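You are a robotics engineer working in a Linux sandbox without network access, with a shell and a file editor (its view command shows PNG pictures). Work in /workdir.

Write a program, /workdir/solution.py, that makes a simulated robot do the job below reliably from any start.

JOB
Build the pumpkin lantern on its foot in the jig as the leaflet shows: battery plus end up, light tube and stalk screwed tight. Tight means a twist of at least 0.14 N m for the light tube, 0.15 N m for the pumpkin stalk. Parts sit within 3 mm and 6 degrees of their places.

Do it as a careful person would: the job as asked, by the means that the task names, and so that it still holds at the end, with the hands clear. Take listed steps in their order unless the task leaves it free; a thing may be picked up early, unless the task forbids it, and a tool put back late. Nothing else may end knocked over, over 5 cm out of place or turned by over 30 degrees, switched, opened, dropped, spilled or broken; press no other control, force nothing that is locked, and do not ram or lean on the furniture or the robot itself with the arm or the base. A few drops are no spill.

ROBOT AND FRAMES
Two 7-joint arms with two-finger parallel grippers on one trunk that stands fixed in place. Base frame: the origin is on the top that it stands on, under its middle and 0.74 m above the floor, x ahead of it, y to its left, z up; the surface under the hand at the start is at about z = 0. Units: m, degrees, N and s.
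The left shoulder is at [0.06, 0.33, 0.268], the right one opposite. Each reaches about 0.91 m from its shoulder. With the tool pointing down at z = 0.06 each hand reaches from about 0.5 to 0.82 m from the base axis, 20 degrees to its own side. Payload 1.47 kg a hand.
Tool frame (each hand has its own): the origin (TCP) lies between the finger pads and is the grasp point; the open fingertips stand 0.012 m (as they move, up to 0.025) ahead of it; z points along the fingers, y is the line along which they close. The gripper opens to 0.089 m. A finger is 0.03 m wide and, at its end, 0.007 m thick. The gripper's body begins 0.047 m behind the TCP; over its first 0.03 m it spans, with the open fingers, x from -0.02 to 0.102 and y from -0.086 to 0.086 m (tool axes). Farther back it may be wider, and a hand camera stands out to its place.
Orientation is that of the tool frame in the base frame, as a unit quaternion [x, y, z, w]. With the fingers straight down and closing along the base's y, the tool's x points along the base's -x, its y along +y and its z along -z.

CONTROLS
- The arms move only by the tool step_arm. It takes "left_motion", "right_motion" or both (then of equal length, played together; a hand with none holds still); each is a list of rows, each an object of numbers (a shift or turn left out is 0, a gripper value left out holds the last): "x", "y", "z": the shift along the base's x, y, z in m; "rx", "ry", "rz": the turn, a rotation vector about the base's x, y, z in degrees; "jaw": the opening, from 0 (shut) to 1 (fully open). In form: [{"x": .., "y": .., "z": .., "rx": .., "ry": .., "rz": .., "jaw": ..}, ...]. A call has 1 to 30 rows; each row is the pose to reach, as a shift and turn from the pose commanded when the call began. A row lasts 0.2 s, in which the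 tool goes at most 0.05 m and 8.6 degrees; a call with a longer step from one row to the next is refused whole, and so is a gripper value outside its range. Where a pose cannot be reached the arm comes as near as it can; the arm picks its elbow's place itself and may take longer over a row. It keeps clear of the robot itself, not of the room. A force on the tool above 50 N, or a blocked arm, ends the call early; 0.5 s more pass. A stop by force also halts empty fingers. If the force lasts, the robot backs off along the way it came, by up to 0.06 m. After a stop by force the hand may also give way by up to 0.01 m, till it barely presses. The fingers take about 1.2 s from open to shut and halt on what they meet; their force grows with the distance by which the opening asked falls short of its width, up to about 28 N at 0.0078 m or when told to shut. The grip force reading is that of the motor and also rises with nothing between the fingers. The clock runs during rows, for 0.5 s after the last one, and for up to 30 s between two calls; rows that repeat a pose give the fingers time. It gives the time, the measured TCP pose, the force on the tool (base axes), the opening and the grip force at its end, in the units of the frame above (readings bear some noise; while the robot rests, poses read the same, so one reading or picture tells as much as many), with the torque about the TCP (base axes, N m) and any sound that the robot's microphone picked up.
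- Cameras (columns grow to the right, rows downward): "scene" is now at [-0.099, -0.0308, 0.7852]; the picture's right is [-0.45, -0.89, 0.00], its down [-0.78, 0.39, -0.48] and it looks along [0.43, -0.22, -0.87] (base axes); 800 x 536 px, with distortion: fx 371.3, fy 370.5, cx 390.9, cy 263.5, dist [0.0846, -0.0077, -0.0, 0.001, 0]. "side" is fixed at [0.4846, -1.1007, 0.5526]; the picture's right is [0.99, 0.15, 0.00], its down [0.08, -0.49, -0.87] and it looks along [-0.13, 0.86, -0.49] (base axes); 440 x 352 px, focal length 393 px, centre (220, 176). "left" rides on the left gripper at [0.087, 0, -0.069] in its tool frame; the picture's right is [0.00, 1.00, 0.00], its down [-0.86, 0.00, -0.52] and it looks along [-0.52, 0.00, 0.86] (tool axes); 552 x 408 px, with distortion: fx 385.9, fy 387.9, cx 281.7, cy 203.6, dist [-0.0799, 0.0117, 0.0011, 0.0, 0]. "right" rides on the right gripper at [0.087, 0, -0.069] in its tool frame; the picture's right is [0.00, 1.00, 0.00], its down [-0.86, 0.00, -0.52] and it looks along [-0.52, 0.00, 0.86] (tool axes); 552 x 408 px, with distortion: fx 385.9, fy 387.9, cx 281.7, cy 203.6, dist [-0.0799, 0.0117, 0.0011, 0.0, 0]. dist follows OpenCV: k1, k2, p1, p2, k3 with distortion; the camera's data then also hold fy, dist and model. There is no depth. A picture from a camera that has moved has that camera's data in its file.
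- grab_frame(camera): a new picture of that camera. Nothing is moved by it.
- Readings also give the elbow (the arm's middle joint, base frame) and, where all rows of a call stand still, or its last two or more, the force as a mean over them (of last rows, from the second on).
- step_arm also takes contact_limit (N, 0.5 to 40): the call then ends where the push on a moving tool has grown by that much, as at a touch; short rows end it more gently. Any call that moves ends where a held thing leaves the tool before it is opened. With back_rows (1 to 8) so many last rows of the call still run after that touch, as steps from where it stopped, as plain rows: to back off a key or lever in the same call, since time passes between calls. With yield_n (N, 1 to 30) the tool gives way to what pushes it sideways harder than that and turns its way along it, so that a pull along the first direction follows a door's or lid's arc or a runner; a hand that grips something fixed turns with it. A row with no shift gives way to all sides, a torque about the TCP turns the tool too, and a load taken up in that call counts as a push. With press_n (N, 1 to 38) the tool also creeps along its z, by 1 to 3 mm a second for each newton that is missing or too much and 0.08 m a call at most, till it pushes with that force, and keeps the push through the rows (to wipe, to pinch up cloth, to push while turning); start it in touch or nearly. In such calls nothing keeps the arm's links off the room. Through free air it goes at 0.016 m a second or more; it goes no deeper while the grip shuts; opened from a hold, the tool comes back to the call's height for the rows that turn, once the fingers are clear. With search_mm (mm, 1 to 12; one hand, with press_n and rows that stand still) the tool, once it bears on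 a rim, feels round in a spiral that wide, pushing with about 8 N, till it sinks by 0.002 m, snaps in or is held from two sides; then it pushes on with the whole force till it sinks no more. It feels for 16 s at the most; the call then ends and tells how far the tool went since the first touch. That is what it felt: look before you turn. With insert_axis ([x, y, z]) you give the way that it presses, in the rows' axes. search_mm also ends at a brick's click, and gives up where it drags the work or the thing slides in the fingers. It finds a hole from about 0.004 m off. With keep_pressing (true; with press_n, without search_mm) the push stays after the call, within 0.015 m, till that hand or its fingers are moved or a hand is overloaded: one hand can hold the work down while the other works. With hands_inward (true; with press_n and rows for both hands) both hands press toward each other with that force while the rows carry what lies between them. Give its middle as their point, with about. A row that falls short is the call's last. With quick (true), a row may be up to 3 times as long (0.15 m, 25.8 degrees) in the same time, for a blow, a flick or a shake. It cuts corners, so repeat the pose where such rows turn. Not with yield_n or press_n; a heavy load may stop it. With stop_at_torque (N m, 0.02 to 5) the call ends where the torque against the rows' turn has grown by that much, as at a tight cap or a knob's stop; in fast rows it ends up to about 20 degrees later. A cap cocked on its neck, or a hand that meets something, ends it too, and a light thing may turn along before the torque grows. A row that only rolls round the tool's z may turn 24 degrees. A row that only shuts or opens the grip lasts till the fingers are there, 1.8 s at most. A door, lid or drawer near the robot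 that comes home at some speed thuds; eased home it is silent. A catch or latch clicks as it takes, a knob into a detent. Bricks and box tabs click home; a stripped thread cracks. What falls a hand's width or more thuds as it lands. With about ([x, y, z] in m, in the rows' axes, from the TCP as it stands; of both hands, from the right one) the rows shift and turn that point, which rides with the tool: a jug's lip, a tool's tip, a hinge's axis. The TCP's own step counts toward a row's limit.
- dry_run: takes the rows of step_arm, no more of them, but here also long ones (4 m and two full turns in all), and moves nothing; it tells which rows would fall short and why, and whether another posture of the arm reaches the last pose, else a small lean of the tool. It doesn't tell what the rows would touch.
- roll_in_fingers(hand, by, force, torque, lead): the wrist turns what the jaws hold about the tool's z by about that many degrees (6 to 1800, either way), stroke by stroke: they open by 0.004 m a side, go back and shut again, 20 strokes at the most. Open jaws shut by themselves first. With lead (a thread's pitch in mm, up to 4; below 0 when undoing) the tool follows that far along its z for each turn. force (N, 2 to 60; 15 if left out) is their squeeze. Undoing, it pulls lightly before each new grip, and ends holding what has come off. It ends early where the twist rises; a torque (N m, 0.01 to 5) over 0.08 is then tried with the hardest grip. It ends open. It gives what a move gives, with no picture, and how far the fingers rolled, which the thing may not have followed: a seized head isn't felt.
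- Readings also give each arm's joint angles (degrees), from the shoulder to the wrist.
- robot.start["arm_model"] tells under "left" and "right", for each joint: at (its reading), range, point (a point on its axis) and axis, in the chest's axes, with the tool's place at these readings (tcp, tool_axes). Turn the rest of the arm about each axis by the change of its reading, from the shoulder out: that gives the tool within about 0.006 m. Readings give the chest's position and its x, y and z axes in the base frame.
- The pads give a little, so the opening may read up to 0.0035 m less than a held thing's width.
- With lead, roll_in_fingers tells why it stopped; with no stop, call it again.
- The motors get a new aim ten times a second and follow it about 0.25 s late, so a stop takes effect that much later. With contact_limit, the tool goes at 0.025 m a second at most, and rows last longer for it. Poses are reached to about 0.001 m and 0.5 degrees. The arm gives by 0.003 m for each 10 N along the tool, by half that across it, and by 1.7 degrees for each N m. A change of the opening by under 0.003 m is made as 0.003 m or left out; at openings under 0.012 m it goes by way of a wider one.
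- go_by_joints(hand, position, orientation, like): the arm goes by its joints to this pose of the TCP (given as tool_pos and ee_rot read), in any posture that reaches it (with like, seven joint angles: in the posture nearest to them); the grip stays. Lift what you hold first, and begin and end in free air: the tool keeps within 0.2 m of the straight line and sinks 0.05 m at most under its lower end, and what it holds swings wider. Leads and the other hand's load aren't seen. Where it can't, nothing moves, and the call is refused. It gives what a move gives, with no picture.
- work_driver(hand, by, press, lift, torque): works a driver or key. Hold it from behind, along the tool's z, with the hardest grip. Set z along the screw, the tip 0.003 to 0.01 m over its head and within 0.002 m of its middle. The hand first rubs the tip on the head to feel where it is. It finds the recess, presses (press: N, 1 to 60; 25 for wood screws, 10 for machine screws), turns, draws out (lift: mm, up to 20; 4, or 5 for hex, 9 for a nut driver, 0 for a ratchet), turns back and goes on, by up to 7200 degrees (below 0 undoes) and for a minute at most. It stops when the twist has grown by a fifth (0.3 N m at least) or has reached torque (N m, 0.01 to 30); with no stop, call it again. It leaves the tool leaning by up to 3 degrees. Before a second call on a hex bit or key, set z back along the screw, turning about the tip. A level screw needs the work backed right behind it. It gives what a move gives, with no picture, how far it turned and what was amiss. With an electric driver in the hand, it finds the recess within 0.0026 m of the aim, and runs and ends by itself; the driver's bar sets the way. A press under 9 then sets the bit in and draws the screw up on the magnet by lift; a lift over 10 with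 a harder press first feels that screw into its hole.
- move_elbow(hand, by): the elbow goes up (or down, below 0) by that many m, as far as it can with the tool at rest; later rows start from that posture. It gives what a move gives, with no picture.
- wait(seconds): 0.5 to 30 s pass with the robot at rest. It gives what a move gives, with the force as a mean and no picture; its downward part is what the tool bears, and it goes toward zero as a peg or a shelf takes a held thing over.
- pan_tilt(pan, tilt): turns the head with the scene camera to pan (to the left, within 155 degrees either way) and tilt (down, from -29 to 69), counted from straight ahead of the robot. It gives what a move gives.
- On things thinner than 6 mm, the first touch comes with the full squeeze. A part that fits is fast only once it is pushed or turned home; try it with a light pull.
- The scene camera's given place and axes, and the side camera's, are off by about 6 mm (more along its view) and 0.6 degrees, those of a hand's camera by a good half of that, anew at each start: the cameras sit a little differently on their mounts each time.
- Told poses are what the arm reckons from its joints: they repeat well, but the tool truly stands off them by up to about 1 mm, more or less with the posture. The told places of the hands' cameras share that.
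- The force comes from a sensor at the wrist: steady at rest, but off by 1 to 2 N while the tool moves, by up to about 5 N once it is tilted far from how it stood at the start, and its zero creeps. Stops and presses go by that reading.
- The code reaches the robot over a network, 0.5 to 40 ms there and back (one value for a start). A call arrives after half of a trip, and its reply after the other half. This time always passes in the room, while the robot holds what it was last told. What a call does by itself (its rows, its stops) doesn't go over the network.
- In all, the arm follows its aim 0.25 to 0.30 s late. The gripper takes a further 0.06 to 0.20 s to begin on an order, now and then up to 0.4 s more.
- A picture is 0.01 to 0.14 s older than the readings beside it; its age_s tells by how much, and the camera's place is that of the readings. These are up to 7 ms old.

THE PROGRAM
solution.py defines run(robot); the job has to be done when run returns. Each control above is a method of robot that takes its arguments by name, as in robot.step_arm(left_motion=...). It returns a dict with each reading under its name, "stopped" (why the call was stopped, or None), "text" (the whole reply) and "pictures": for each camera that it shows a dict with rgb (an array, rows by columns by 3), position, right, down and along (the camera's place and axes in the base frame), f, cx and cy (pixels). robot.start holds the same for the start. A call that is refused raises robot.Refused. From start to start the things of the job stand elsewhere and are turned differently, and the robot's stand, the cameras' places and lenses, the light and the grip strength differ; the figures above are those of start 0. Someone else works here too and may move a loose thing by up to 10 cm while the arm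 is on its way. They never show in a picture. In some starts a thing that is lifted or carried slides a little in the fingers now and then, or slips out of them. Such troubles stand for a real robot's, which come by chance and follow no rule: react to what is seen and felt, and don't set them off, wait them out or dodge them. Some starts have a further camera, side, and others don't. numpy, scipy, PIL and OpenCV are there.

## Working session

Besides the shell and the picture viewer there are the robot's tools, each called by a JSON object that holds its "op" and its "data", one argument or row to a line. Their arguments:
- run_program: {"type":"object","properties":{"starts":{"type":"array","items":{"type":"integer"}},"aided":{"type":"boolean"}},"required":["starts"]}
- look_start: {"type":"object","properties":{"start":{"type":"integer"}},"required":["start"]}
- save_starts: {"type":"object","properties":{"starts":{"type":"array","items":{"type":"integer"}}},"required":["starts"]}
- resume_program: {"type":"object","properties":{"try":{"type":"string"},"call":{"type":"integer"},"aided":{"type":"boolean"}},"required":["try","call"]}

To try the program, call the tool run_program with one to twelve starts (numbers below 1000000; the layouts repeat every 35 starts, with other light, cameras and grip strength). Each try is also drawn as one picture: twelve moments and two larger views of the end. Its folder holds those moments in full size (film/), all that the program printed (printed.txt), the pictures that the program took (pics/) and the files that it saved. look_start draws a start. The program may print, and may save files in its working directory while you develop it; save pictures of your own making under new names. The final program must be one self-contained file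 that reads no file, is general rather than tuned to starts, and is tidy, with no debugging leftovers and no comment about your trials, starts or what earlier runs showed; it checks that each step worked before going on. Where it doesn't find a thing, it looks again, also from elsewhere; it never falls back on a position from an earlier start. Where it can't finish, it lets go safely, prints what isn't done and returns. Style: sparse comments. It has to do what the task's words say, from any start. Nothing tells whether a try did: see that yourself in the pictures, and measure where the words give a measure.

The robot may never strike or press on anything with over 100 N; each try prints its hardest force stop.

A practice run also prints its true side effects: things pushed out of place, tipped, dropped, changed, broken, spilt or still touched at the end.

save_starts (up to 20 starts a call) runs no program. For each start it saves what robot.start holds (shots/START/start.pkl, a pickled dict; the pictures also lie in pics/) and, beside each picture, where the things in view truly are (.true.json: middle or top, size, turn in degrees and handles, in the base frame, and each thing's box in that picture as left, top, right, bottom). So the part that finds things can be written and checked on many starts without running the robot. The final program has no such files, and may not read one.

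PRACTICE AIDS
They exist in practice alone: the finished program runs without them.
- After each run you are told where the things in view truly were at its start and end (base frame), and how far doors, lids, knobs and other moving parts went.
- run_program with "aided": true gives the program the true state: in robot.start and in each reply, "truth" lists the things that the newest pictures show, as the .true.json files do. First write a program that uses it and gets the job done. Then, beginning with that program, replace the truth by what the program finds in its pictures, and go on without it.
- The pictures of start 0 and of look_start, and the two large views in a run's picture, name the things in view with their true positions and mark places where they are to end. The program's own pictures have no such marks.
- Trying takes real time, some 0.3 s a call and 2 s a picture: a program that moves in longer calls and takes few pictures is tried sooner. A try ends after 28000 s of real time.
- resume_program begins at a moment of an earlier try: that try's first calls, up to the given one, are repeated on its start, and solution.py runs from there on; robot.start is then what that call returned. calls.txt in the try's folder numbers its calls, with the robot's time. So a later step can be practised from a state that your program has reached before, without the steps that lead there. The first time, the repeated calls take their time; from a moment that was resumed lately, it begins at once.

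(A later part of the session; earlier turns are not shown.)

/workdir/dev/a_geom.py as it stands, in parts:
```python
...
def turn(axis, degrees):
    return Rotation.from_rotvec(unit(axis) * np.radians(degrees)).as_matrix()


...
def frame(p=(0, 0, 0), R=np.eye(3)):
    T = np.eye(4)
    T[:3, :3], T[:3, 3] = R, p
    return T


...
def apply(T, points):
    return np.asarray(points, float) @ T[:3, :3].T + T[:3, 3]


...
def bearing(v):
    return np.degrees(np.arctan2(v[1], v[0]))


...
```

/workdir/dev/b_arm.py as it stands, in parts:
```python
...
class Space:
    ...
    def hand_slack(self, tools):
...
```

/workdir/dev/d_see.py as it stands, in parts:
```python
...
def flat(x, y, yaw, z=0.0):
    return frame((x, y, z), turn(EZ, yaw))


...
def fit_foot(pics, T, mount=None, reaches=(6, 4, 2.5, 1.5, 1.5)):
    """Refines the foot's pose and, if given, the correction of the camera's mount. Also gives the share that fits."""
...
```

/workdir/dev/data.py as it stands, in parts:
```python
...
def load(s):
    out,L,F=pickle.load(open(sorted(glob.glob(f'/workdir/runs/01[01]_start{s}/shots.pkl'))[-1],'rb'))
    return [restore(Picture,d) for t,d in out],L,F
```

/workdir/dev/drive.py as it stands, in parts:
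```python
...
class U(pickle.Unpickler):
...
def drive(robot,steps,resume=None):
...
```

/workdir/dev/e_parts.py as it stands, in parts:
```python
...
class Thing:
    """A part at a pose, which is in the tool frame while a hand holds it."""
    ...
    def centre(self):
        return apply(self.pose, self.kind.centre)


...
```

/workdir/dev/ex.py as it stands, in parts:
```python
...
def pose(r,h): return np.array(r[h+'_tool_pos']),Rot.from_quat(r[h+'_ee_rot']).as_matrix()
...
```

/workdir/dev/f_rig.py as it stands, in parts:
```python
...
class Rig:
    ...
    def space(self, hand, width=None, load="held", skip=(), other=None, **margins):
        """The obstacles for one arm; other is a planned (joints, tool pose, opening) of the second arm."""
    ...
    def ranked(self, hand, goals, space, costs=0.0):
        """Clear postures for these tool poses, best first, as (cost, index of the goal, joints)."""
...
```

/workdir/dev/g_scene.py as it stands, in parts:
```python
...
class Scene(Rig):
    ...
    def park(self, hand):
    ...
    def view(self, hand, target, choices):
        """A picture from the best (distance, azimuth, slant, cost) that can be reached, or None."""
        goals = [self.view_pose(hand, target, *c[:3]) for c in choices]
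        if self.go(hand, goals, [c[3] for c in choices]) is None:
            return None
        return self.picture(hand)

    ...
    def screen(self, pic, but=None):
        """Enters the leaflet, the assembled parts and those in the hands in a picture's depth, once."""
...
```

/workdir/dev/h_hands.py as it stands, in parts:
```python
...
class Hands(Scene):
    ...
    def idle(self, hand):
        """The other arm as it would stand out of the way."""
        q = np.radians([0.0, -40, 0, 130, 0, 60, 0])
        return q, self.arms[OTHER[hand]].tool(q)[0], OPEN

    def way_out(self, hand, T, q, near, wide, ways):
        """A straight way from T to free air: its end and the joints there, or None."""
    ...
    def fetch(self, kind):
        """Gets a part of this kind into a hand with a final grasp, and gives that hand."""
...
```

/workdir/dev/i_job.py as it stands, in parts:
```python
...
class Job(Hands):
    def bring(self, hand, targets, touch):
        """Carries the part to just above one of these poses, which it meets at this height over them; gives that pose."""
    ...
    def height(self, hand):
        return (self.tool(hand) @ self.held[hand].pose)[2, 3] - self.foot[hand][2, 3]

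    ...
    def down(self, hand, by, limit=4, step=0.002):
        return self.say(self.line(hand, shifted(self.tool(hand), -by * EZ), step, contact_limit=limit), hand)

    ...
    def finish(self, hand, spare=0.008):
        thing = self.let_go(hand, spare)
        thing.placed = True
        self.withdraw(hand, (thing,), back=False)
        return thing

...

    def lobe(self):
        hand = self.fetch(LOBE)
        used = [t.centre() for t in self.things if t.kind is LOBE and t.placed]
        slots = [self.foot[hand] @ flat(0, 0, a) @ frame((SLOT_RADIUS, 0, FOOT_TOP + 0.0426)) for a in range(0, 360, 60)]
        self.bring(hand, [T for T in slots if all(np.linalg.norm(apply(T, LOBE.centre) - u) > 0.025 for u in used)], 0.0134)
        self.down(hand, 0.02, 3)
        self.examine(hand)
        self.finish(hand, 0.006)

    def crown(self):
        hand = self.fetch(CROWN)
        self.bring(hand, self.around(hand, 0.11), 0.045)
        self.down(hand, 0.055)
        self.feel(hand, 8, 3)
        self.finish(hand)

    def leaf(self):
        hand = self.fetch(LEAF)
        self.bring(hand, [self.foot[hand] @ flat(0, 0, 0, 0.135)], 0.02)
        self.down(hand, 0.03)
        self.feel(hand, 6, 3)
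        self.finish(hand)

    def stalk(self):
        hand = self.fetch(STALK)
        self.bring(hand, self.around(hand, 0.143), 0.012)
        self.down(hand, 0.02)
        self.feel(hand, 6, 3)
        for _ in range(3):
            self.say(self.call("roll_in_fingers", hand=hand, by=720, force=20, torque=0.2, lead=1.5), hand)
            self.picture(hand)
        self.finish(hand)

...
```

```bash
cd /workdir/dev; cat h_hands.py
```

```text
from g_scene import *
#<<<


# ---------------------------------------------------------------- grasps

class Grasp:
    """A tool pose in a part's frame. With a final grasp the part can be assembled."""

    def __init__(self, tips, z, x, width, cost=0.0, final=False):
        R = axes(np.asarray(z, float), np.asarray(x, float))
        self.pose = frame(np.asarray(tips) / 1000 - finger_reach(width / 1000) * R[:, 2], R)
        self.width, self.cost, self.final = width / 1000, cost, final


def round_grasps(width, ways):
    """Grasps all round a part's z axis: (tilt off the axis, x and z of the fingertips' middle, cost, final)."""
    out = []
    for tilt, x, z, cost, final in ways:
        for yaw in range(0, 360, 20):
            R = turn(EZ, yaw)
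            lean = R @ turn(EY, -tilt)
            out.append(Grasp(R @ [x, 0, z], -lean[:, 2], lean[:, 0], width, cost, final))
    return out


def leaning(tilts, reach, z, final):
    """Ways of gripping with the lower corner of the fingers at this height, so far past the axis."""
    return [(t, np.sign(t) * (15 * np.cos(np.radians(t)) - reach), z + 15 * np.sin(np.radians(abs(t))), 1.0, final)
            for t in tilts]


def lobe_grasps():
    out = []
    for end in (1, -1):
        out.append(Grasp([6, 0, 44.6 * end], -end * EZ, -EX, 12, final=True))
        for face, tilt in ((1, 0), (1, 20), (1, 40), (1, -12), (-1, 0), (-1, 20)):
            z = turn(EY, end * face * tilt) @ (face * EX)
            inward = np.cross(z, EY) * -end * face
            corner = np.array([face * (9 if face > 0 else 2.5), 0, (45 + max(-tilt, 0) / 8) * end])
            if tilt > 0:
                corner += [0, 0, -end * 1.0]
            for camera in (1, -1):
                out.append(Grasp(corner - 15 * inward, z, camera * inward, 12, 0.3 - 0.3 * camera + abs(tilt) / 100))
        for side in (1, -1):
            out.append(Grasp([24, 7 * side, 0], side * EY, end * EZ, 19.5, 1.5))
        out.append(Grasp([33, 0, 0], EX, end * EZ, 60, 4.0))
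    return out


GRASPS = {
    BATTERY: round_grasps(14, [(0, 0, 34, 0, True), (90, 5, 10, 0, False), (-90, -5, 10, 0.5, False), (180, 0, 16, 0, False)]
                          + leaning((20, 40, 55, -20, -35), 6, 30, True)),
    TUBE: round_grasps(32, [(0, 0, 72, 0, True), (90, 9, 42, 0, False), (-90, -9, 42, 0.3, False), (90, 9, 25, 1, False),
                            (-90, -9, 25, 1, False), (120, 4, 38, 1, False), (-120, -4, 38, 1, False), (60, 4, 30, 1, False),
                            (-60, -4, 30, 1, False), (90, 9, 80, 3, False), (-90, -9, 80, 3, False)]
                       + leaning((35, 55, -35), 8, 65, False)),
    LOBE: lobe_grasps(),
    CROWN: round_grasps(26, [(0, 0, 15.7, 0, True)] + leaning((20, 40, -20, -35), 5, 15.7, True)),
    LEAF: (round_grasps(22, [(0, 0, 3, 0, True)] + leaning((20, 40, -20, -35), 4, 2.8, True))
           + [Grasp([32, 0, 5], EZ, side * EX, 32) for side in (1, -1)]),
    STALK: round_grasps(23, [(0, 0, 13, 0, True)] + leaning((20, 45, -20, -40), 11, 10, False)
                        + [(135, 0, 11, 1, False), (-135, 0, 11, 1, False)])}


def backed(T, distance):
    return shifted(T, -distance * T[:3, 2])


def partners(kind, grasp):
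    """The final grasps that a second hand can take while the first one has this grasp, the roomiest first."""
    points = np.vstack([apply(backed(grasp.pose, d), hand_points(grasp.width + 0.012, 0.008)) for d in (0, 0.02)])
    found = []
    for other in GRASPS[kind]:
        if other.final and not other.cost:
            boxes = hand_boxes(other.width + 0.014)
            room = min(box_distance(apply(inv(backed(other.pose, d)), points), boxes).min() for d in (0, 0.03))
            aside = abs(other.pose[:3, 1] @ grasp.pose[:3, 1])
            if room > 0.004:
                found.append((min(room, 0.008) + 0.01 * aside, other))
    return [other for _, other in sorted(found, key=lambda f: -f[0])[:2]]


# ---------------------------------------------------------------- handling

class Hands(Scene):
    """Picks parts up, hands them over and puts them down."""

    def idle(self, hand):
        """The other arm as it would stand out of the way."""
        q = np.radians([0.0, -40, 0, 130, 0, 60, 0])
        return q, self.arms[OTHER[hand]].tool(q)[0], OPEN

    def way_out(self, hand, T, q, near, wide, ways):
        """A straight way from T to free air: its end and the joints there, or None."""
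        steps = np.arange(0, 0.221, 0.01)
        for way in ways:
            tools = np.array([shifted(T, d * unit(way)) for d in steps])
            free = np.flatnonzero((wide.hand_slack(tools) >= 0.002) & (steps > 0.035))
            if not len(free):
                continue
            tools = tools[:free[0] + 1]
            room = near.hand_slack(tools)
            joints, good = self.arms[hand].solve(tools, np.tile(q, (len(tools), 1)))
            if (room.min() >= min(room[0], 0) - 0.002 and good.all() and np.abs(np.diff(joints, axis=0)).max() < 0.15
                    and wide.slack(joints[-1])[0] >= 0):
                return tools[-1], joints[-1]
        return None

    def withdraw(self, hand, skip=(), back=True):
        """Takes the hand straight out into free air, along its own axis or upward."""
        T, q = self.tool(hand), self.joints(hand)
        wide = self.space(hand)
        if wide.slack(q)[0] >= 0:
            return
        near = self.space(hand, load=None, skip=skip, margin=0.002, floor=0.001)
        ways = [-T[:3, 2], EZ - T[:3, 2], EZ][::1 if back else -1]
        out = self.way_out(hand, T, q, near, wide, ways + [EZ + 0.6 * heading(a) for a in range(0, 360, 45)])
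        reply = self.line(hand, out[0] if out else shifted(T, 0.06 * ways[0]), 0.015)
        if reply["stopped"]:
            raise Trouble(f"the {hand} hand stopped on its way out: {reply['stopped']}")

    def plan_pick(self, thing, hands):
        """The cheapest (hand, grasp, opening, pose in free air, joints there) from which the work can go on."""
        kind, options = thing.kind, []
        grasps = [g for g in GRASPS[kind] if (thing.pose @ g.pose)[2, 2] < -0.45]
        for hand in hands:
            for spare, extra in ((0.014, 0), (0.007, 2)):
                for width in {g.width for g in grasps}:
                    group = [g for g in grasps if g.width == width]
                    tools = np.array([thing.pose @ g.pose for g in group])
                    costs = np.array([extra + g.cost + 1.5 * (not g.final) + (angle(T[:3, 2], -EZ) / 35) ** 2
                                      for g, T in zip(group, tools)])
                    near = self.space(hand, width + spare, None, (thing,), self.idle(hand), margin=0.003, floor=0.0005)
                    costs += 60 * np.maximum(0.01 - near.near_hand(tools, near.points, np.zeros(len(near.points))), 0)
                    options += [(cost, hand, group[i], width + spare, q, near) for cost, i, q in self.ranked(hand, tools, near, costs)]
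                if sum(o[1] == hand for o in options) > 30:
                    break
        options.sort(key=lambda o: o[0] + 3 * np.linalg.norm(thing.centre() - self.arms[o[1]].shoulder))
        wide = {(hand, opening): self.space(hand, opening, None, other=self.idle(hand))
                for hand, opening in {(o[1], o[3]) for o in options}}
        for _, hand, grasp, opening, q, near in options[:60]:
            T = thing.pose @ grasp.pose
            out = self.way_out(hand, T, q, near, wide[hand, opening], [-T[:3, 2]])
            if out:
                return (hand, grasp, opening, *out)
        return None

    def close_in(self, hand, goal, limit=8):
        """The last stretch to a grasp, ending at a touch."""
        reply = self.line(hand, goal, 0.005, contact_limit=limit)
        if reply["stopped"] and gap(self.tool(hand), goal)[0] > 0.0025:
            raise Trouble(f"the {hand} hand met something: {reply['stopped']}")

    def grip(self, hand, width):
        got = self.jaw(hand, 0)
        print("DBG grip", hand, got, self.state[hand + "_gripper_force"])
        if not width - 0.0055 < got < width + 0.003:
            self.jaw(hand, max(got, width) + 0.01)
            raise Trouble(f"the {hand} hand closed to {got * 1000:.0f} mm, not {width * 1000:.0f} mm")

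    def inspect(self, hand, thing, azimuth):
        """A close picture of a part, from about this azimuth."""
        self.park(OTHER[hand])
        choices = [(d, azimuth + a, s, abs(abs(a) - 60) / 60 + abs(s - 28) / 20 + 8 * d)
                   for d in (0.23, 0.29, 0.36) for a in range(-180, 180, 30) for s in (15, 28, 45)]
        solids = cKDTree(np.vstack([self.solids["mast"], self.solids["leaflet"]]
                                   + [apply(t.pose, t.kind.points) for t in self.things if t.placed]))
        eyes = np.array([(self.view_pose(hand, thing.centre(), *c[:3]) @ self.camera[hand])[:3, 3] for c in choices])
        sight = solids.query(np.linspace(thing.centre(), eyes, 30)[3:], distance_upper_bound=0.05)[0].min(0)
        pic = self.view(hand, thing.centre(), [(*c[:3], c[3] + 150 * max(0.035 - s, 0)) for c, s in zip(choices, sight)])
        if pic is None:
            raise Trouble(f"the {hand} hand cannot look at the {thing.kind.name}")
        self.observe([pic])
        return pic

    def pick(self, thing):
        """Looks at a loose part, picks it up and gives the hand."""
        kind = thing.kind
        plan = self.plan_pick(thing, HANDS)
        hand = plan[0] if plan else min(HANDS, key=lambda h: np.linalg.norm(thing.centre() - self.arms[h].shoulder))
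        pics = [self.inspect(hand, thing, bearing(-plan[3][:3, 0]) if plan else bearing(thing.centre()))]
        for attempt in range(3):
            if thing not in self.things:
                raise Trouble(f"the {kind.name} is not where it was")
            plan = self.plan_pick(thing, [hand])
            if plan is None and len(pics) == 1:
                pics.append(self.inspect(hand, thing, bearing(pics[0].pose[:3, 2])))
                self.observe(pics[::-1])
                continue
            if plan is None:
                break
            _, grasp, opening, above, q = plan
            self.jaw(hand, opening)
            if not self.travel(hand, above, q):
                break
            planned = thing.pose @ grasp.pose
            self.line(hand, backed(planned, 0.035))
            pics = [self.picture(hand), pics[0]]
            self.observe(pics)
            LOG.append(("pick", self.state["t"], kind, list(pics), thing.pose, None, None, None))  # DBG
            if thing in self.things:
                goal = self.nearest_grasp(thing, grasp, planned)
                distance, degrees = gap(goal, planned)
                near = self.space(hand, opening, None, (thing,), margin=0.001, floor=0)
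                print("DBG pick", kind.name, hand, f"q{thing.quality:.2f} d{distance * 1000:.1f} a{degrees:.1f} tilt{angle(goal[:3, 2], -EZ):.0f} w{grasp.width}", grasp.final, thing.centre())
                if distance < 0.012 and degrees < 15 and near.hand_slack([goal, backed(goal, 0.015)]).min() >= 0:
                    self.line(hand, backed(goal, 0.025))
                    self.close_in(hand, goal)
                    self.grip(hand, grasp.width)
                    self.things.remove(thing)
                    thing.pose, thing.grasp, self.held[hand] = inv(goal) @ thing.pose, grasp, thing
                    self.withdraw(hand, back=False)
                    return hand
            self.withdraw(hand)
        thing.misses += 1
        raise Trouble(f"no way was found to grip the {kind.name}")

    def nearest_grasp(self, thing, grasp, planned):
        """The grasp on the part as it is seen now, with the part's frame turned so that it is nearest to the plan."""
        wanted = planned @ inv(grasp.pose)
        if thing.kind is LOBE:
            turns = [np.eye(4), frame(R=turn(EX, 180))]
        elif thing.kind is LEAF:
            turns = [np.eye(4)]
        else:
            turns = [flat(0, 0, bearing(thing.pose[:3, :3].T @ wanted[:3, 0]))]
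        same = min((thing.pose @ T for T in turns), key=lambda T: gap(T, wanted)[1])
        if thing.kind is not STALK:
            thing.pose = same
        return same @ grasp.pose

    def measure(self, hand, pics, holder):
        """The pose of the part that the holder has, as this hand's pictures show it."""
        thing = self.held[holder]
        kind, about = thing.kind, self.tool(holder)
        for pic in pics:
            self.screen(pic, thing)
        sigma = np.array([0.004, 0.0012, 0.004, 0.03, 0.12, 0.03 if kind is LOBE else 0.15])
        sigma += 0 if hand == holder else np.repeat([0.002, 0.02], 3)
        seen = fit(kind, pics, about @ thing.pose, about, sigma)
        for scale in (1.5, 3):
            if seen.quality < 0.7:
                guess = shaken(kind, pics, about @ thing.pose, about, sigma * scale, self.rng, 5)
                seen = max(seen, fit(kind, pics, guess, about, sigma), key=lambda t: t.quality)
        d = inv(about) @ seen.pose @ inv(thing.pose)  # DBG
        LOG.append(("held", self.state["t"], kind, list(pics), seen.pose, about, about @ thing.pose, sigma))  # DBG
        print("DBG held", kind.name, hand, holder, f"q{seen.quality:.2f} s{seen.shown:.2f}", d[:3, 3] * 1000, np.degrees(rotvec(d[:3, :3])))
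        if seen.quality < 0.35:
            raise Trouble(f"the {kind.name} is not seen in the {holder} hand")
        return seen.pose

    def examine(self, hand):
        """Measures how the part lies in the hand."""
        pic = self.picture(hand)
        self.held[hand].pose = inv(pic.tool) @ self.measure(hand, [pic], hand)
        return pic

    def plan_handover(self, giver):
        """The giver's pose and joints, the taker's grasp, and its pose and joints in free air."""
        taker, thing = OTHER[giver], self.held[giver]
        across = np.sign(self.arms[taker].shoulder[1]) * 90
        foot = self.foot[giver][:3, 3]
        spots = np.array([(x, y, z) for x in (0.2, 0.28, 0.36, 0.44) for y in np.arange(-0.24, 0.25, 0.08) for z in (0.14, 0.2)])
        spot_costs = 6 * spots[:, 2] + 25 * np.maximum(0.22 - np.linalg.norm((spots - foot)[:, :2], axis=1), 0) + 2 * abs(spots[:, 1])
        gives, takes, costs, grasps = [], [], [], []
        for grasp in partners(thing.kind, thing.grasp):
            second = thing.pose @ grasp.pose
            lateral = unit(EZ - second[:3, 2])
            down = -EX if second[2, 2] < -0.9 else EZ
            local = frame(apply(thing.pose, thing.kind.centre), axes(lateral, down))
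            for azimuth, lean, pitch in np.stack(np.meshgrid([-40, -20, 0, 20, 40], [0, 30, 55], [-25, 0, 25]), -1).reshape(-1, 3):
                R = turn(EZ, azimuth) @ turn(EY, -lean) @ turn(EX, pitch) @ axes(heading(across), -EZ)
                for spot, cost in zip(spots, spot_costs):
                    gives.append(frame(spot, R) @ inv(local))
                    takes.append(backed(gives[-1] @ second, 0.09))
                    costs.append(cost + (abs(azimuth) + lean + abs(pitch)) / 80)
                    grasps.append(grasp)
        if not gives:
            return None
        order = np.argsort(costs + self.rng.uniform(0, 2, len(costs)))
        mine = self.space(giver, other=self.idle(giver))
        theirs = self.space(taker, 0.05, None, ("held",), self.idle(taker))
        gives, takes, costs = np.array(gives), np.array(takes), np.array(costs)
        for chunk in np.split(order, range(150, len(order), 150))[:8]:
            chunk = chunk[(mine.hand_slack(gives[chunk]) >= 0) & (theirs.hand_slack(takes[chunk]) >= 0)]
            best = [{i: (cost, q) for cost, i, q in self.ranked(hand, tools[chunk], space)[::-1]} if len(chunk) else {}
                    for hand, tools, space in ((giver, gives, mine), (taker, takes, theirs))]
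            for i in sorted(set(best[0]) & set(best[1]), key=lambda i: costs[chunk[i]] + best[0][i][0] + best[1][i][0])[:6]:
                k, grasp = chunk[i], grasps[chunk[i]]
                tools = np.array([backed(takes[k], -d) for d in np.linspace(0, 0.09, 4)])
                q, good = self.arms[taker].solve(tools, np.tile(best[1][i][1], (4, 1)))
                near = self.space(taker, grasp.width + 0.014, None, ("held",), (best[0][i][1], gives[k], self.width(giver)), margin=0.002)
                if good.all() and np.abs(q[0] - q[-1]).max() < 0.6 and near.slack(q).min() >= 0:
                    return gives[k], best[0][i][1], grasp, takes[k], q[0]
        return None

    def hand_over(self, giver):
        """Passes the part to the other hand, which takes it with a final grasp; False if there is no way."""
        taker, thing = OTHER[giver], self.held[giver]
        plan = self.plan_handover(giver)
        if plan is None or not self.travel(giver, *plan[:2]):
            return False
        grasp, wait, q = plan[2:]
        self.jaw(taker, grasp.width + 0.014)
        if not self.travel(taker, wait, q, self.space(taker, margin=0.012)):
            return False
        pics = []
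        for distance in (0.025, 0.012):
            pics.append(self.picture(taker))
            seen = Thing(thing.kind, self.measure(taker, pics, giver))
            goal = self.nearest_grasp(seen, grasp, wait)
            if self.line(taker, backed(goal, distance))["stopped"]:
                raise Trouble("the hands met")
        self.close_in(taker, goal, 5)
        self.grip(taker, grasp.width)
        print("DBG forces", self.force(giver), self.force(taker))
        self.jaw(giver, thing.grasp.width + 0.012)
        thing.pose, thing.grasp = inv(goal) @ seen.pose, grasp
        self.held = {giver: None, taker: thing}
        self.line(giver, backed(self.tool(giver), 0.06))
        self.park(giver)
        return True

    def put_down(self, hand):
        """Sets the part down on a free spot, in the best way of resting that this grasp allows."""
        thing = self.held[hand]
        kind = thing.kind
        near = self.space(hand, self.width(hand) + 0.012, None, margin=0.01, floor=0.0005)
        spots = apply(self.leaflet, [(x, y, 0) for x in np.arange(-0.42, 0.43, 0.03) for y in np.arange(-0.54, -0.13, 0.03)])
        room = near.tree.query(spots + 0.02 * EZ)[0] - kind.radius
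        costs = (40 * np.maximum(0.07 - room, 0) + 20 * np.maximum(0.2 - np.linalg.norm(spots - self.foot[hand][:3, 3], axis=1), 0)
                 + 20 * np.maximum(0.22 - spots[:, 0], 0) + 2 * np.linalg.norm(spots - self.tool(hand)[:3, 3], axis=1))
        best = [i for i in np.argsort(costs) if room[i] > 0.015][:10]
        for rest in kind.rests:
            spins = [np.eye(4), frame(R=turn(EX, 180))] if kind is LOBE else [flat(0, 0, a) for a in range(0, 360, 5 if kind is not LEAF else 360)]
            rest = min((rest @ S for S in spins), key=lambda T: (T @ inv(thing.pose))[2, 2])
            poses = [flat(*spots[i, :2], yaw) @ rest for i in best for yaw in range(0, 360, 45)]
            if not poses or (rest @ inv(thing.pose))[2, 2] > -0.45:
                continue
            for _, i, q in self.ranked(hand, np.array(poses) @ inv(thing.pose), near, np.repeat(costs[best], 8))[:5]:
                out = self.way_out(hand, poses[i] @ inv(thing.pose), q, near, self.space(hand), [EZ])
                if out and self.travel(hand, *out):
                    self.examine(hand)
                    goal = poses[i] @ inv(thing.pose)
                    self.line(hand, shifted(goal, 0.01 * EZ))
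                    self.line(hand, shifted(goal, -0.004 * EZ), 0.002, contact_limit=2.5)
                    self.let_go(hand)
                    self.withdraw(hand, (thing,))
                    return True
        return False

    def let_go(self, hand, spare=0.012):
        thing, self.held[hand] = self.held[hand], None
        thing.pose = self.tool(hand) @ thing.pose
        self.things.append(thing)
        self.jaw(hand, thing.grasp.width + spare)
        return thing

    def loose(self, kind):
        return [t for t in self.things if t.kind is kind and not t.placed]

    def fetch(self, kind):
        """Gets a part of this kind into a hand with a final grasp, and gives that hand."""
        for _ in range(5):
            hand = next((h for h in HANDS if self.held[h]), None)
            if hand is None:
                if not self.survey(lambda: bool(self.loose(kind))):
                    raise Trouble(f"no loose {kind.name} was found")
                foot = self.foot["left"][:3, 3]
                hand = self.pick(min(self.loose(kind), key=lambda t: np.linalg.norm(t.centre() - foot) + 0.3 * t.misses - t.quality / 3))
            if self.held[hand].grasp.final:
                return hand
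            if self.hand_over(hand):
                return OTHER[hand]
            if not self.put_down(hand):
                break
        raise Trouble(f"the {kind.name} could not be taken in a way that serves")
```

View /workdir/start0/pics/000_scene.png

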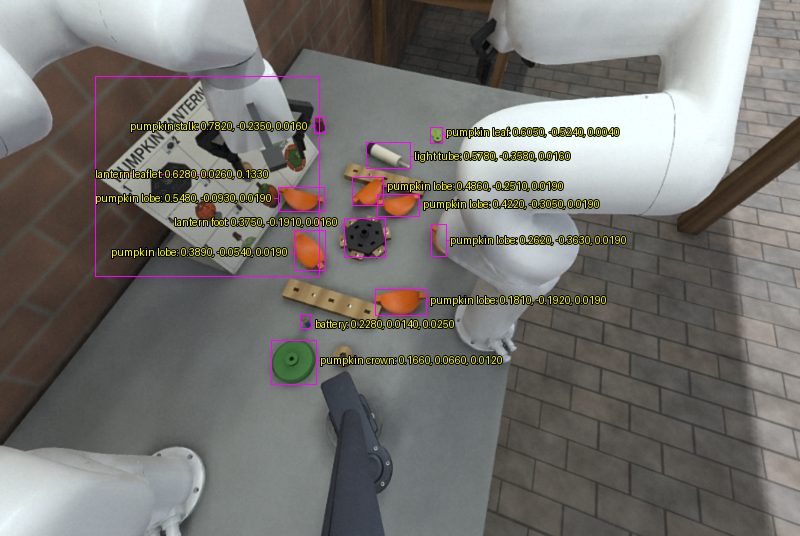

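```bash
cd /workdir; ls runs/015_start13 runs/015_start13/film | head -50; cat runs/015_start13/printed.txt; cat dev/devkit.py dev/data.py dev/t_plan.py dev/last.py dev/v_log.py dev/mont.py dev/truth.py; ls pics /tmp/*.png
```

```text
runs/015_start13:
calls.txt
film
film.png
lobe0.pkl
log.pkl
pics
printed.txt
solution.py

runs/015_start13/film:
00_0s.png
01_23s.png
02_43s.png
03_65s.png
04_82s.png
05_103s.png
06_114s.png
07_138s.png
08_175s.png
09_272s.png
10_322s.png
11_373s.png
DBG pick lobe right q0.87 d0.7 a0.4 tilt11 w0.012 False [ 0.37 -0.21  0.02]
DBG grip right 0.012 27.3
DBG held lobe left right q0.89 s1.00 [-0.68  1.4  -1.16] [ 0.37 -1.35  0.45]
DBG held lobe left right q0.80 s1.00 [-0.76  1.25 -1.28] [ 0.25 -1.44  0.47]
DBG grip left 0.012 27.8
DBG forces [ 0.8 -0.4 -0.2] [3.1 1.5 4.1]
DBG held lobe left left q0.80 s0.73 [-0.75 -0.57  0.92] [ 0.05 -0.1   0.46]
t329 [-15.22  27.32  77.74] F [-0.1  0.  -0.4] M [-0.01  0.    0.01] 0.012 []
t331 [-15.62  27.62  69.84] F [-0.2  0.2 -0.6] M [-0.01 -0.04  0.01] 0.012 ['stopped in row 6 (left hand): the force on the tool changed by as much as w']
DBG held lobe left left q0.64 s0.18 [ 2.18 -0.1  -0.28] [ 0.22 -1.09 -0.13]
== checkpoint lobe0 call 157 t 334.5
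DBG posture [  61.   -1.   21.  121.    4.   60. -109.] [  82.   -1.   -0.  121.    3.   60. -109.]
DBG pick lobe left q0.84 d1.1 a0.6 tilt11 w0.012 False [ 0.14 -0.13  0.02]
DBG grip left 0.012 28.1
DBG held lobe right left q0.81 s1.00 [-0.58 -0.63 -0.42] [-0.51 -0.22  0.61]
DBG held lobe right left q0.77 s1.00 [-0.99 -0.65 -0.29] [-0.39 -0.28  0.52]
DBG grip right 0.012 27.8
DBG forces [1.5 2.6 0.1] [ 0.9 -2.1  1.2]
TROUBLE lobe the lobe cannot be brought to its place
import pickle,time,json
import numpy as np
np.set_printoptions(precision=2,suppress=True,linewidth=170)
def keep(pic):
    d=dict(pic.__dict__); d['cache']={}; return d
def restore(Picture,d):
    p=Picture.__new__(Picture); p.__dict__.update(d); p.cache={}
    if 'depth' not in d: p.depth=np.where(d['hidden']>0,0,9).astype(np.float32)
    return p
import sys; sys.path.insert(0,'/workdir/dev')
from g_scene import *
from devkit import *
from mont import *
from truth import truth
import glob
def load(s):
    out,L,F=pickle.load(open(sorted(glob.glob(f'/workdir/runs/01[01]_start{s}/shots.pkl'))[-1],'rb'))
    return [restore(Picture,d) for t,d in out],L,F
from data import *
from h_hands import *
class R: pass
for k in KINDS: print(k.name,len(GRASPS[k]),[len(partners(k,g)) for g in GRASPS[k][::1 if k is LOBE else 18]])
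for s in map(int,sys.argv[1:]):
    P,L,F=load(s); r=R(); r.start=pickle.load(open(f'/workdir/shots/{s}/start.pkl','rb'))
    sc=Hands(r); sc.set_leaflet((L[0,3],L[1,3],bearing(L[:3,0]))); sc.foot=F; sc.floor=0.075
    for p in P: sc.observe([p])
    for t in list(sc.things):
        t0=time.time(); pl=sc.plan_pick(t,HANDS); t1=time.time()
        o=f'{s} {t.kind.name} {t.centre()} {t1-t0:.1f}s '
        if pl:
            h,g=pl[:2]; o+=f'{h} w{g.width} open{pl[2]:.3f} cost{g.cost:.1f} tilt{angle(pl[3][:3,2],-EZ):.0f} back{gap(pl[3],t.pose@g.pose)[0]:.2f}'
            if not g.final:
                u=Thing(t.kind,inv(g.pose)); u.grasp=g; sc.held[h]=u; sc.state[h+'_grip_width']=g.width; ho=sc.plan_handover(h); sc.held[h]=None; sc.state[h+'_grip_width']=.089
                o+=f' HO {time.time()-t1:.1f}s '+(f'{ho[0][:3,3]} {ho[0][:3,2]} {ho[3][:3,2]}' if ho else 'none')
        print(o)
import sys,glob
from mont import *
fs=sorted(glob.glob(f'/workdir/runs/{sys.argv[1]}/pics/*.png')); a,b=int(sys.argv[2]),(int(sys.argv[3]) if len(sys.argv)>3 else None)
fs=fs[a:b]
mont([cv2.imread(f)[...,::-1] for f in fs],4 if len(fs)>6 else 3,s=0.8 if len(fs)>6 else 1,labels=[f.split('/')[-1] for f in fs])
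from drive import *
from mont import *
import sys
def draw(kind,pic,T,size=330):
    pts,n=kind.shape.outline(pic,T,0.001); px=pic.project(apply(T,pts)) if len(pts) else pic.size[None]/2
    w=int(min(np.ptp(px,axis=0).max()/2+22,260)); c=(px.min(0)/2+px.max(0)/2).astype(int)-w; s=size/(2*w)
    im=(255*(pic.rgb/255.)**0.7).astype(np.uint8); cv2.drawContours(im,cv2.findContours(pic.hidden,cv2.RETR_LIST,cv2.CHAIN_APPROX_NONE)[0],-1,(160,0,160))
    im=cv2.warpAffine(im,np.array([[s,0,(0.5-c[0])*s-.5],[0,s,(0.5-c[1])*s-.5]]),(size,size),flags=cv2.INTER_CUBIC)
    for q in (px-c+.5)*s-.5: cv2.circle(im,tuple(np.round(q).astype(int)),0,(0,255,255))
    return im
def loadlog(run): return U(open(f'/workdir/runs/{run}/log.pkl','rb')).load()
if __name__=='__main__':
    L,F=loadlog(sys.argv[1]); a,b=(float(sys.argv[2]),float(sys.argv[3])) if len(sys.argv)>2 else (0,1e9); ims=[];lab=[]
    for tag,t,kind,pics,T,*_ in L:
        if a<=t<=b:
            for p in pics if tag=='pick' else pics[-1:]: ims.append(draw(kind,p,T)); lab.append(f'{tag} {t:.0f} {p.hand}')
    mont(ims[:25],5,labels=lab)
import cv2,numpy as np,pickle,sys
def mont(ims,n,out='/tmp/a.png',s=1,labels=None):
    ims=[np.ascontiguousarray(i) for i in ims]
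    if s!=1: ims=[cv2.resize(i,None,fx=s,fy=s,interpolation=cv2.INTER_CUBIC if s>1 else cv2.INTER_AREA) for i in ims]
    h=max(i.shape[0] for i in ims); w=max(i.shape[1] for i in ims)
    o=np.zeros((h*((len(ims)+n-1)//n),w*n,3),np.uint8)
    for k,i in enumerate(ims):
        if i.ndim==2: i=np.dstack([i]*3)
        if labels: cv2.putText(i,str(labels[k]),(3,14),0,0.45,(255,255,0),1,cv2.LINE_AA)
        o[k//n*h:k//n*h+i.shape[0],k%n*w:k%n*w+i.shape[1]]=i
    cv2.imwrite(out,o[...,::-1])
import json,glob
def truth(s):
    th={}
    for f in glob.glob(f'/workdir/shots/{s}/pics/*.true.json'):
        for t in json.load(open(f))['things']: th[(t['name'],tuple(t['centre']))]=t
    return list(th.values())
/tmp/a.png
/tmp/b.png
/tmp/c.png

pics:
```

View /workdir/runs/015_start13/film.png

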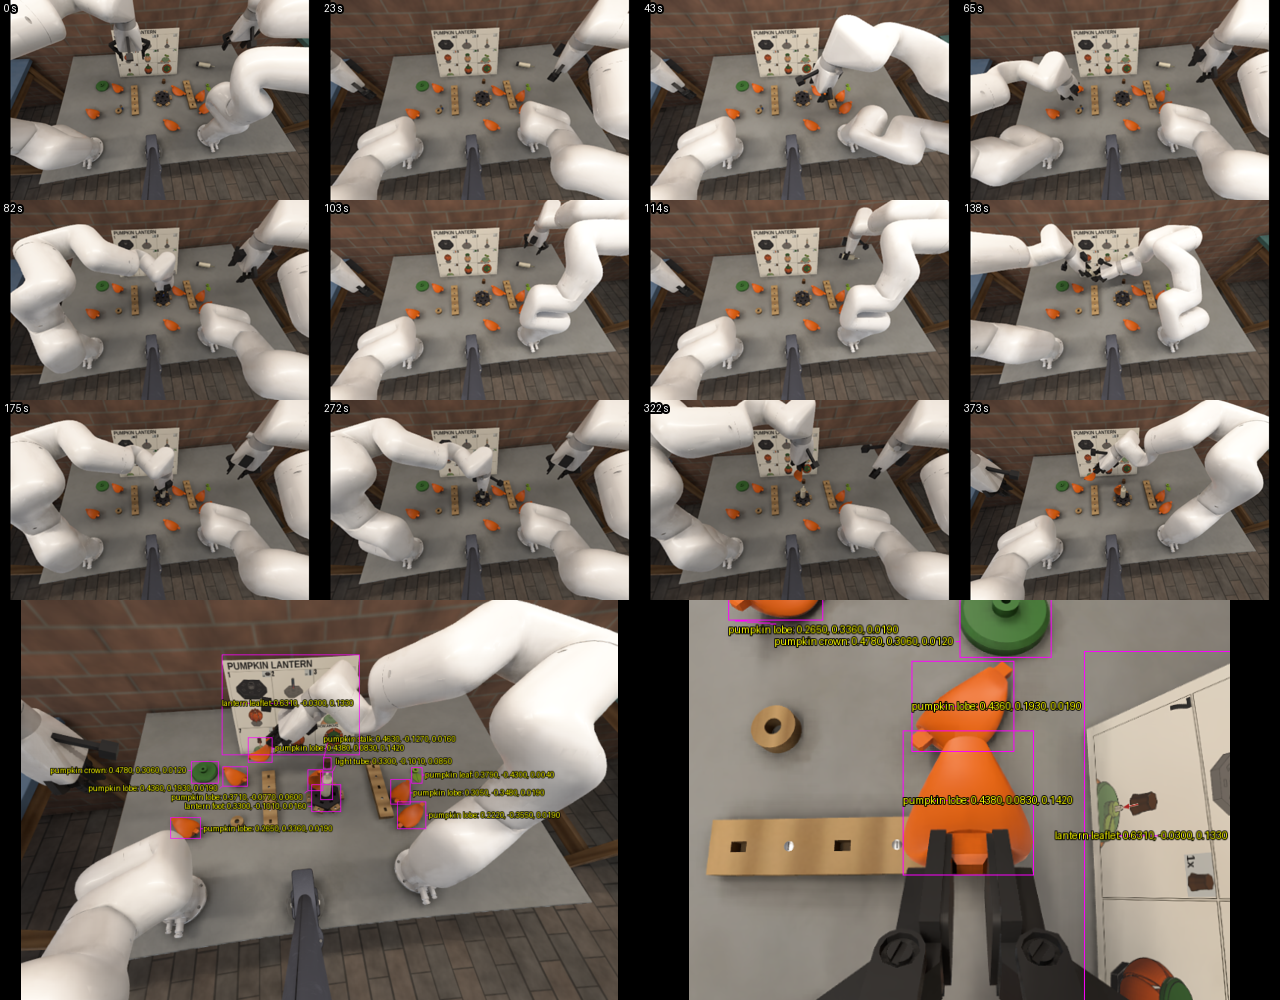

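```bash
cd /workdir; cat shots/13/pics/000_scene.true.json | python3 -c "
import json,sys
d=json.load(sys.stdin)
print(d.keys())
for t in d['things']: print(t)
"; nproc; free -g
```

```text
dict_keys(['time_s', 'things'])
{'name': 'battery', 'centre': [0.286, 0.168, 0.025], 'size': [0.014, 0.014, 0.05], 'yaw': 159.0, 'tilt': 0, 'foot_top_z': [0.0, 0.051], 'box': [292, 280, 303, 294]}
{'name': 'pumpkin lobe', 'centre': [0.136, -0.127, 0.019], 'size': [0.039, 0.06, 0.112], 'yaw': -130.0, 'tilt': 79, 'foot_top_z': [-0.01, 0.049], 'box': [408, 318, 455, 351]}
{'name': 'pumpkin lobe', 'centre': [0.436, 0.193, 0.019], 'size': [0.039, 0.06, 0.112], 'yaw': -134.0, 'tilt': 79, 'foot_top_z': [-0.01, 0.049], 'box': [270, 223, 303, 249]}
{'name': 'pumpkin lobe', 'centre': [0.265, 0.336, 0.019], 'size': [0.039, 0.06, 0.112], 'yaw': -125.0, 'tilt': 79, 'foot_top_z': [-0.01, 0.049], 'box': [200, 291, 240, 320]}
{'name': 'pumpkin lobe', 'centre': [0.222, -0.355, 0.019], 'size': [0.039, 0.06, 0.112], 'yaw': -55.0, 'tilt': 101, 'foot_top_z': [-0.01, 0.049], 'box': [504, 275, 533, 306]}
{'name': 'pumpkin lobe', 'centre': [0.368, -0.21, 0.019], 'size': [0.039, 0.06, 0.112], 'yaw': 52.0, 'tilt': 79, 'foot_top_z': [-0.01, 0.049], 'box': [430, 228, 471, 257]}
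{'name': 'pumpkin lobe', 'centre': [0.305, -0.348, 0.019], 'size': [0.039, 0.06, 0.112], 'yaw': 141.0, 'tilt': 79, 'foot_top_z': [-0.01, 0.049], 'box': [495, 240, 521, 273]}
{'name': 'pumpkin crown', 'centre': [0.478, 0.306, 0.012], 'size': [0.088, 0.087, 0.024], 'yaw': -16.0, 'tilt': 0, 'foot_top_z': [0.0, 0.025], 'box': [228, 216, 264, 245]}
{'name': 'pumpkin leaf', 'centre': [0.379, -0.43, 0.004], 'size': [0.063, 0.032, 0.008], 'yaw': 178.0, 'tilt': 0, 'foot_top_z': [0.0, 0.008], 'box': [523, 224, 537, 245]}
{'name': 'light tube', 'centre': [0.573, -0.462, 0.016], 'size': [0.033, 0.032, 0.133], 'yaw': -21.0, 'tilt': 90, 'foot_top_z': [0.0, 0.032], 'box': [497, 164, 548, 183]}
{'name': 'pumpkin stalk', 'centre': [0.463, -0.127, 0.016], 'size': [0.027, 0.027, 0.032], 'yaw': 99.0, 'tilt': 0, 'foot_top_z': [0.0, 0.032], 'box': [405, 211, 415, 226]}
{'name': 'lantern leaflet', 'centre': [0.631, -0.03, 0.133], 'size': [0.42, 0.193, 0.265], 'yaw': -93.0, 'tilt': 0, 'foot_top_z': [0.0, 0.265], 'box': [269, 73, 453, 207]}
{'name': 'lantern foot', 'centre': [0.33, -0.1, 0.016], 'size': [0.092, 0.106, 0.032], 'yaw': -90.0, 'tilt': 0, 'foot_top_z': [0.0, 0.032], 'box': [388, 243, 428, 283]}
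2
               total        used        free      shared  buff/cache   available
Mem:               3           0           3           0           0           3
Swap:              0           0           0
```

```bash
cd /workdir/dev; cat > off.py <<'EOF'
from drive import *
class R: pass
def offline(ck,start):
    r=R(); r.start=pickle.load(open(f'/workdir/shots/{start}/start.pkl','rb')); r.Refused=Exception
    n,d,am=U(open('/workdir/runs/'+ck+'.pkl','rb')).load()
    j=Job(r); j.__dict__.update(d); return j
EOF
cat > /tmp/t1.py <<'EOF'
import sys; sys.path.insert(0,'/workdir/dev')
from off import *
j=offline('015_start13/lobe0',13)
for t in j.things:
    if t.placed: print(t.kind.name,(inv(j.foot['left'])@t.pose)[:3,3]*1000)
print(j.foot['left'][:3,3],j.foot['right'][:3,3])
for hand in HANDS:
    g=GRASPS[LOBE][0]; u=Thing(LOBE,inv(g.pose)); u.grasp=g; j.held={h:None for h in HANDS}; j.held[hand]=u
    near=j.space(hand,0.02,None,("foot","wood"),j.idle(hand),margin=0.001,floor=0.01)
    wide=j.space(hand,0.012,other=j.idle(hand))
    slots=[j.foot[hand]@flat(0,0,a)@frame((SLOT_RADIUS,0,FOOT_TOP+0.0426)) for a in range(0,360,60)]
    T=np.array(slots)@inv(u.pose)
    print(hand,near.hand_slack(T)*1000)
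    for c,i,q in j.ranked(hand,T,near)[:14]:
        print(c,i,np.degrees(q).round(),j.way_out(hand,T[i],q,near,wide,[EZ]) is not None)
EOF
python3 /tmp/t1.py
```

```text
light tube [ 0.7   3.19 25.79]
battery [-1.51 -2.03  2.73]
lobe [-15.29  27.36  70.31]
[ 0.33 -0.1   0.  ] [ 0.33 -0.1  -0.  ]
left [ 9.37  1.04 -4.54  1.29  5.35  9.25]
0.16043873578517087 1 [  56.   20.    0.  108.   -0.   52. -154.] True
0.16084191696888261 1 [  56.   20.    0.  108.   -0.   52. -154.] True
0.1611660863642419 1 [  56.   20.    0.  108.   -0.   52. -154.] True
0.3945169479788305 1 [  16.   27.   45.  107.  -23.   55. -139.] True
0.4612843194934573 3 [ 56.   9.  -0. 123.   0.  48. -35.] True
0.46130469869668267 3 [ 56.   9.  -0. 123.   0.  48. -35.] True
0.46132527246873073 3 [ 56.   9.   0. 123.  -0.  48. -35.] True
0.643649770498042 3 [ 99.  12. -45. 123.  12.  49. -43.] True
0.718039223151649 3 [ 12.  12.  45. 123. -12.  49. -26.] True
0.7424246804792098 4 [ 60.   9.  -0. 124.   0.  48.  30.] True
0.742446193787348 4 [ 60.   9.  -0. 124.   0.  48.  30.] True
0.7424679431689472 4 [ 60.   9.   0. 124.  -0.  48.  30.] True
0.9255568187158694 4 [104.  12. -45. 123.  11.  49.  22.] True
0.9980162493190757 4 [ 16.  12.  45. 123. -11.  49.  38.] True
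right [ 7.96 -1.08 -4.62  1.16  6.39  8.32]
0.4961213800870802 3 [ 44.  -9.   0. 144.   0.  45. 134.] True
0.49719776010719635 3 [ 45.  -9.  -0. 144.  -0.  45. 134.] True
0.4982384685302651 3 [ 45.  -9.  -0. 144.  -0.  45. 134.] True
0.5021211090206404 4 [ 46. -16.   0. 151.   0.  45.  76.] True
0.5038586563321404 4 [ 46. -16.  -0. 151.  -0.  45.  76.] True
0.5056331263893675 4 [ 46. -16.  -0. 151.  -0.  45.  76.] True
0.5203629972657058 3 [ -1. -12.  45. 144.  12.  46. 125.] True
0.5975090580302974 5 [ 42. -21.  -1. 155.  -0.  46.  11.] True
0.5984430492456877 5 [ 41. -21.   0. 155.  -0.  46.  11.] True
0.5994522992362469 5 [ 41. -21.   1. 155.   0.  46.  11.] True
0.6140090601959438 4 [  1. -22.  45. 150.  21.  48.  60.] True
0.8858639763893673 0 [ 36. -18.  -0. 153.  -0.  45. -55.] True
0.8865436193812026 0 [ 35. -18.   0. 153.  -0.  45. -55.] True
0.8872749475827308 0 [ 35. -18.   0. 153.   0.  45. -55.] True
```

```bash
cd /workdir/dev; python3 - <<'EOF'
s=open('i_job.py').read()
old=s[s.index("    def lobe(self):"):s.index("    def crown(self):")]
new='''    def lobe(self):
        hand = self.fetch(LOBE)
        thing = self.held[hand]
        if thing.pose[2, 2] > 0:
            thing.pose = thing.pose @ frame(R=turn(EX, 180))
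        used = [t.centre() for t in self.things if t.kind is LOBE and t.placed]
        slots = [self.foot[hand] @ flat(0, 0, a) @ frame((SLOT_RADIUS, 0, FOOT_TOP + 0.0426)) for a in range(0, 360, 60)]
        target = self.bring(hand, [T for T in slots if all(np.linalg.norm(apply(T, LOBE.centre) - u) > 0.025 for u in used)], 0.0134)
        for _ in range(4):
            self.down(hand, min(0.008, self.height(hand) - 0.058), 8)
        self.finish(hand, 0.006).pose = target

    def refoot(self):
        for t in self.things:
            if t.placed and t.kind is TUBE: t.pose = self.foot["left"] @ flat(0, 0, 0, 0.0185)
            if t.placed and t.kind is BATTERY: t.pose = self.foot["left"] @ flat(0, 0, 0, 0.004)
        for hand in HANDS:
            self.park(OTHER[hand])
            foot = self.foot[hand]
            out = bearing(foot[:3, 3] - self.arms[hand].shoulder)
            pics = []
            for azimuth in (-90, 0, 90):
                pic = self.view(hand, foot[:3, 3], [(d, out + azimuth + a, 22, abs(a) / 20 + 10 * d) for d in (0.27, 0.31, 0.35) for a in (-40, -20, 0, 20, 40)])
                if pic:
                    self.screen(pic)
                    pics.append(pic)
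                    one = fit_foot([pic], foot)
                    print("one", hand, (inv(foot) @ one[0])[:3, 3] * 1000, bearing((inv(foot) @ one[0])[:3, 0]), one[2])
            self.foot[hand], _, share = fit_foot(pics, foot)
            print("all", hand, (inv(foot) @ self.foot[hand])[:3, 3] * 1000, bearing((inv(foot) @ self.foot[hand])[:3, 0]), share, self.foot[hand][:3, 3] * 1000, bearing(self.foot[hand][:3, 0]))

'''
open('i_job.py','w').write(s.replace(old,new))
EOF
cat > ../solution.py <<'EOF'
import sys; sys.path.insert(0,'/workdir/dev')
from drive import *
def run(robot): drive(robot,['refoot']+['lobe']*6,'014_start13/tube2')
EOF
```

```text
(no output)
```

{"op": "resume_program", "data": {
  "try": "014_start13",
  "call": 116
}}

```text
start 13: the program ran to its end; ended at 656 s after 264 calls; force stops 0; side effects: none; picture: runs/016_start13/film.png
truly, at the start (base frame, m): battery middle [0.286, 0.168, 0.025], turned 159.0 degrees; pumpkin lobe middle [0.136, -0.127, 0.019], turned -130.0 degrees; pumpkin lobe middle [0.436, 0.193, 0.019], turned -134.0 degrees; pumpkin lobe middle [0.265, 0.336, 0.019], turned -125.0 degrees; pumpkin lobe middle [0.222, -0.355, 0.019], turned -55.0 degrees; pumpkin lobe middle [0.368, -0.21, 0.019], turned 52.0 degrees; pumpkin lobe middle [0.305, -0.348, 0.019], turned 141.0 degrees; pumpkin crown middle [0.478, 0.306, 0.012], turned -16.0 degrees; pumpkin leaf middle [0.379, -0.43, 0.004], turned 178.0 degrees; light tube middle [0.573, -0.462, 0.016], turned -21.0 degrees; pumpkin stalk middle [0.463, -0.127, 0.016], turned 99.0 degrees; lantern leaflet middle [0.631, -0.03, 0.133], turned -93.0 degrees; lantern foot middle [0.33, -0.1, 0.016], turned -90.0 degrees
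truly, at the end (base frame, m): pumpkin lobe middle [0.331, -0.147, 0.06], turned -89.0 degrees; pumpkin lobe middle [0.29, -0.125, 0.06], turned -149.0 degrees; pumpkin lobe middle [0.289, -0.078, 0.06], turned 151.0 degrees; pumpkin lobe middle [0.33, -0.054, 0.06], turned 91.0 degrees; pumpkin lobe middle [0.371, -0.077, 0.06], turned 31.0 degrees; pumpkin lobe middle [0.371, -0.123, 0.06], turned -29.0 degrees; pumpkin crown middle [0.478, 0.306, 0.012], turned -16.0 degrees; pumpkin leaf middle [0.379, -0.43, 0.004], turned 178.0 degrees; light tube middle [0.33, -0.1, 0.085], turned 125.0 degrees; pumpkin stalk middle [0.463, -0.127, 0.016], turned 99.0 degrees; lantern foot middle [0.33, -0.1, 0.016], turned -89.0 degrees; lantern leaflet middle [0.631, -0.03, 0.133], turned -93.0 degrees

DBG held lobe left right q0.78 s1.00 [-1.41  0.35 -2.24] [-0.49 -1.47 -0.75]
DBG grip left 0.012 27.5
DBG forces [ 0.  -2.2 -1.2] [4.2 2.5 4.9]
DBG held lobe left left q0.79 s0.73 [ 1.32 -0.83 -0.12] [-0.4  -1.11  0.02]
t536 [-30.56   0.26  78.21] F [-0.2 -0.2 -0.4] M [-0.01 -0.02  0.  ] 0.012 []
t537 [-30.06   0.66  72.71] F [-0.8  0.8  4.1] M [0.05 0.01 0.01] 0.012 []
t539 [-29.86   1.06  72.21] F [-0.1 -0.4 -0.3] M [ 0.01 -0.01  0.01] 0.012 ['stopped in row 5 (left hand): the force on the tool changed by as much as w']
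t540 [-30.06   0.46  71.21] F [ 0.2 -0.1 -0.2] M [-0.01  0.03  0.01] 0.012 ['stopped in row 5 (left hand): the force on the tool changed by as much as w']
t542 [-30.06   0.26  63.21] F [ 0.   0.4 -0.3] M [-0.03  0.    0.  ] 0.012 []
== checkpoint lobe4 call 304 t 544.5
DBG pick lobe left q0.92 d0.3 a0.8 tilt11 w0.012 False [0.44 0.19 0.02]
DBG grip left 0.012 28.1
DBG held lobe right left q0.96 s1.00 [-2.07 -0.45  0.19] [-0.17 -2.18 -0.49]
DBG held lobe right left q0.94 s1.00 [-2.05 -0.45  0.34] [ 0.04 -2.   -0.2 ]
DBG grip right 0.012 27.8
DBG forces [2.9 0.2 1.5] [-0.8 -0.1  0. ]
DBG held lobe right right q0.89 s0.76 [2.65 0.79 0.85] [ 0.03 -0.38 -0.12]
t592 [ 15.12 -26.54  78.58] F [ 0.1  0.2 -0.1] M [-0.03  0.01  0.  ] 0.012 []
t593 [ 14.78 -26.06  72.57] F [-1.1 -0.8  4.5] M [-0.05  0.1   0.01] 0.012 []
t595 [ 13.95 -25.51  71.88] F [ 0.1 -0.1 -0.2] M [0.02 0.01 0.01] 0.012 ['stopped in row 5 (right hand): the force on the tool changed by as much as ']
t596 [ 14.66 -26.52  64.  ] F [ 0.2  0.4 -0.3] M [0.07 0.   0.01] 0.012 []
t598 [ 14.85 -26.13  58.8 ] F [-0.1  0.6  1.2] M [0.05 0.01 0.  ] 0.012 []
== checkpoint lobe5 call 342 t 600.6
DBG pick lobe left q0.95 d0.2 a0.6 tilt11 w0.012 False [0.27 0.33 0.02]
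DBG grip left 0.012 28.2
DBG held lobe right left q0.96 s1.00 [-1.51 -0.83  0.2 ] [-0.13 -0.34  0.98]
DBG held lobe right left q0.93 s1.00 [-1.49 -0.69  0.18] [-0.02  0.06  0.87]
DBG grip right 0.012 28.1
DBG forces [2.  0.5 1.4] [ 0.2 -0.2  0.1]
DBG held lobe right right q0.88 s0.80 [0.37 0.04 1.57] [ 0.11  3.4  -0.05]
t648 [-15.52 -27.41  77.31] F [ 0.1  0.2 -0.4] M [-0.03  0.01  0.  ] 0.012 []
t650 [-15.72 -27.78  71.11] F [-1.2  0.5  3.4] M [-0.05  0.13  0.  ] 0.012 []
t651 [-15.69 -27.81  61.22] F [ 0.2  1.3 -0.2] M [0.07 0.   0.01] 0.012 []
t652 [-15.54 -27.95  59.01] F [-0.8  1.2  2.9] M [0.05 0.09 0.02] 0.012 []
t653 [-15.64 -27.75  59.01] F [-1.6  1.   4.1] M [0.04 0.09 0.01] 0.012 []
== checkpoint lobe6 call 380 t 656.0
```

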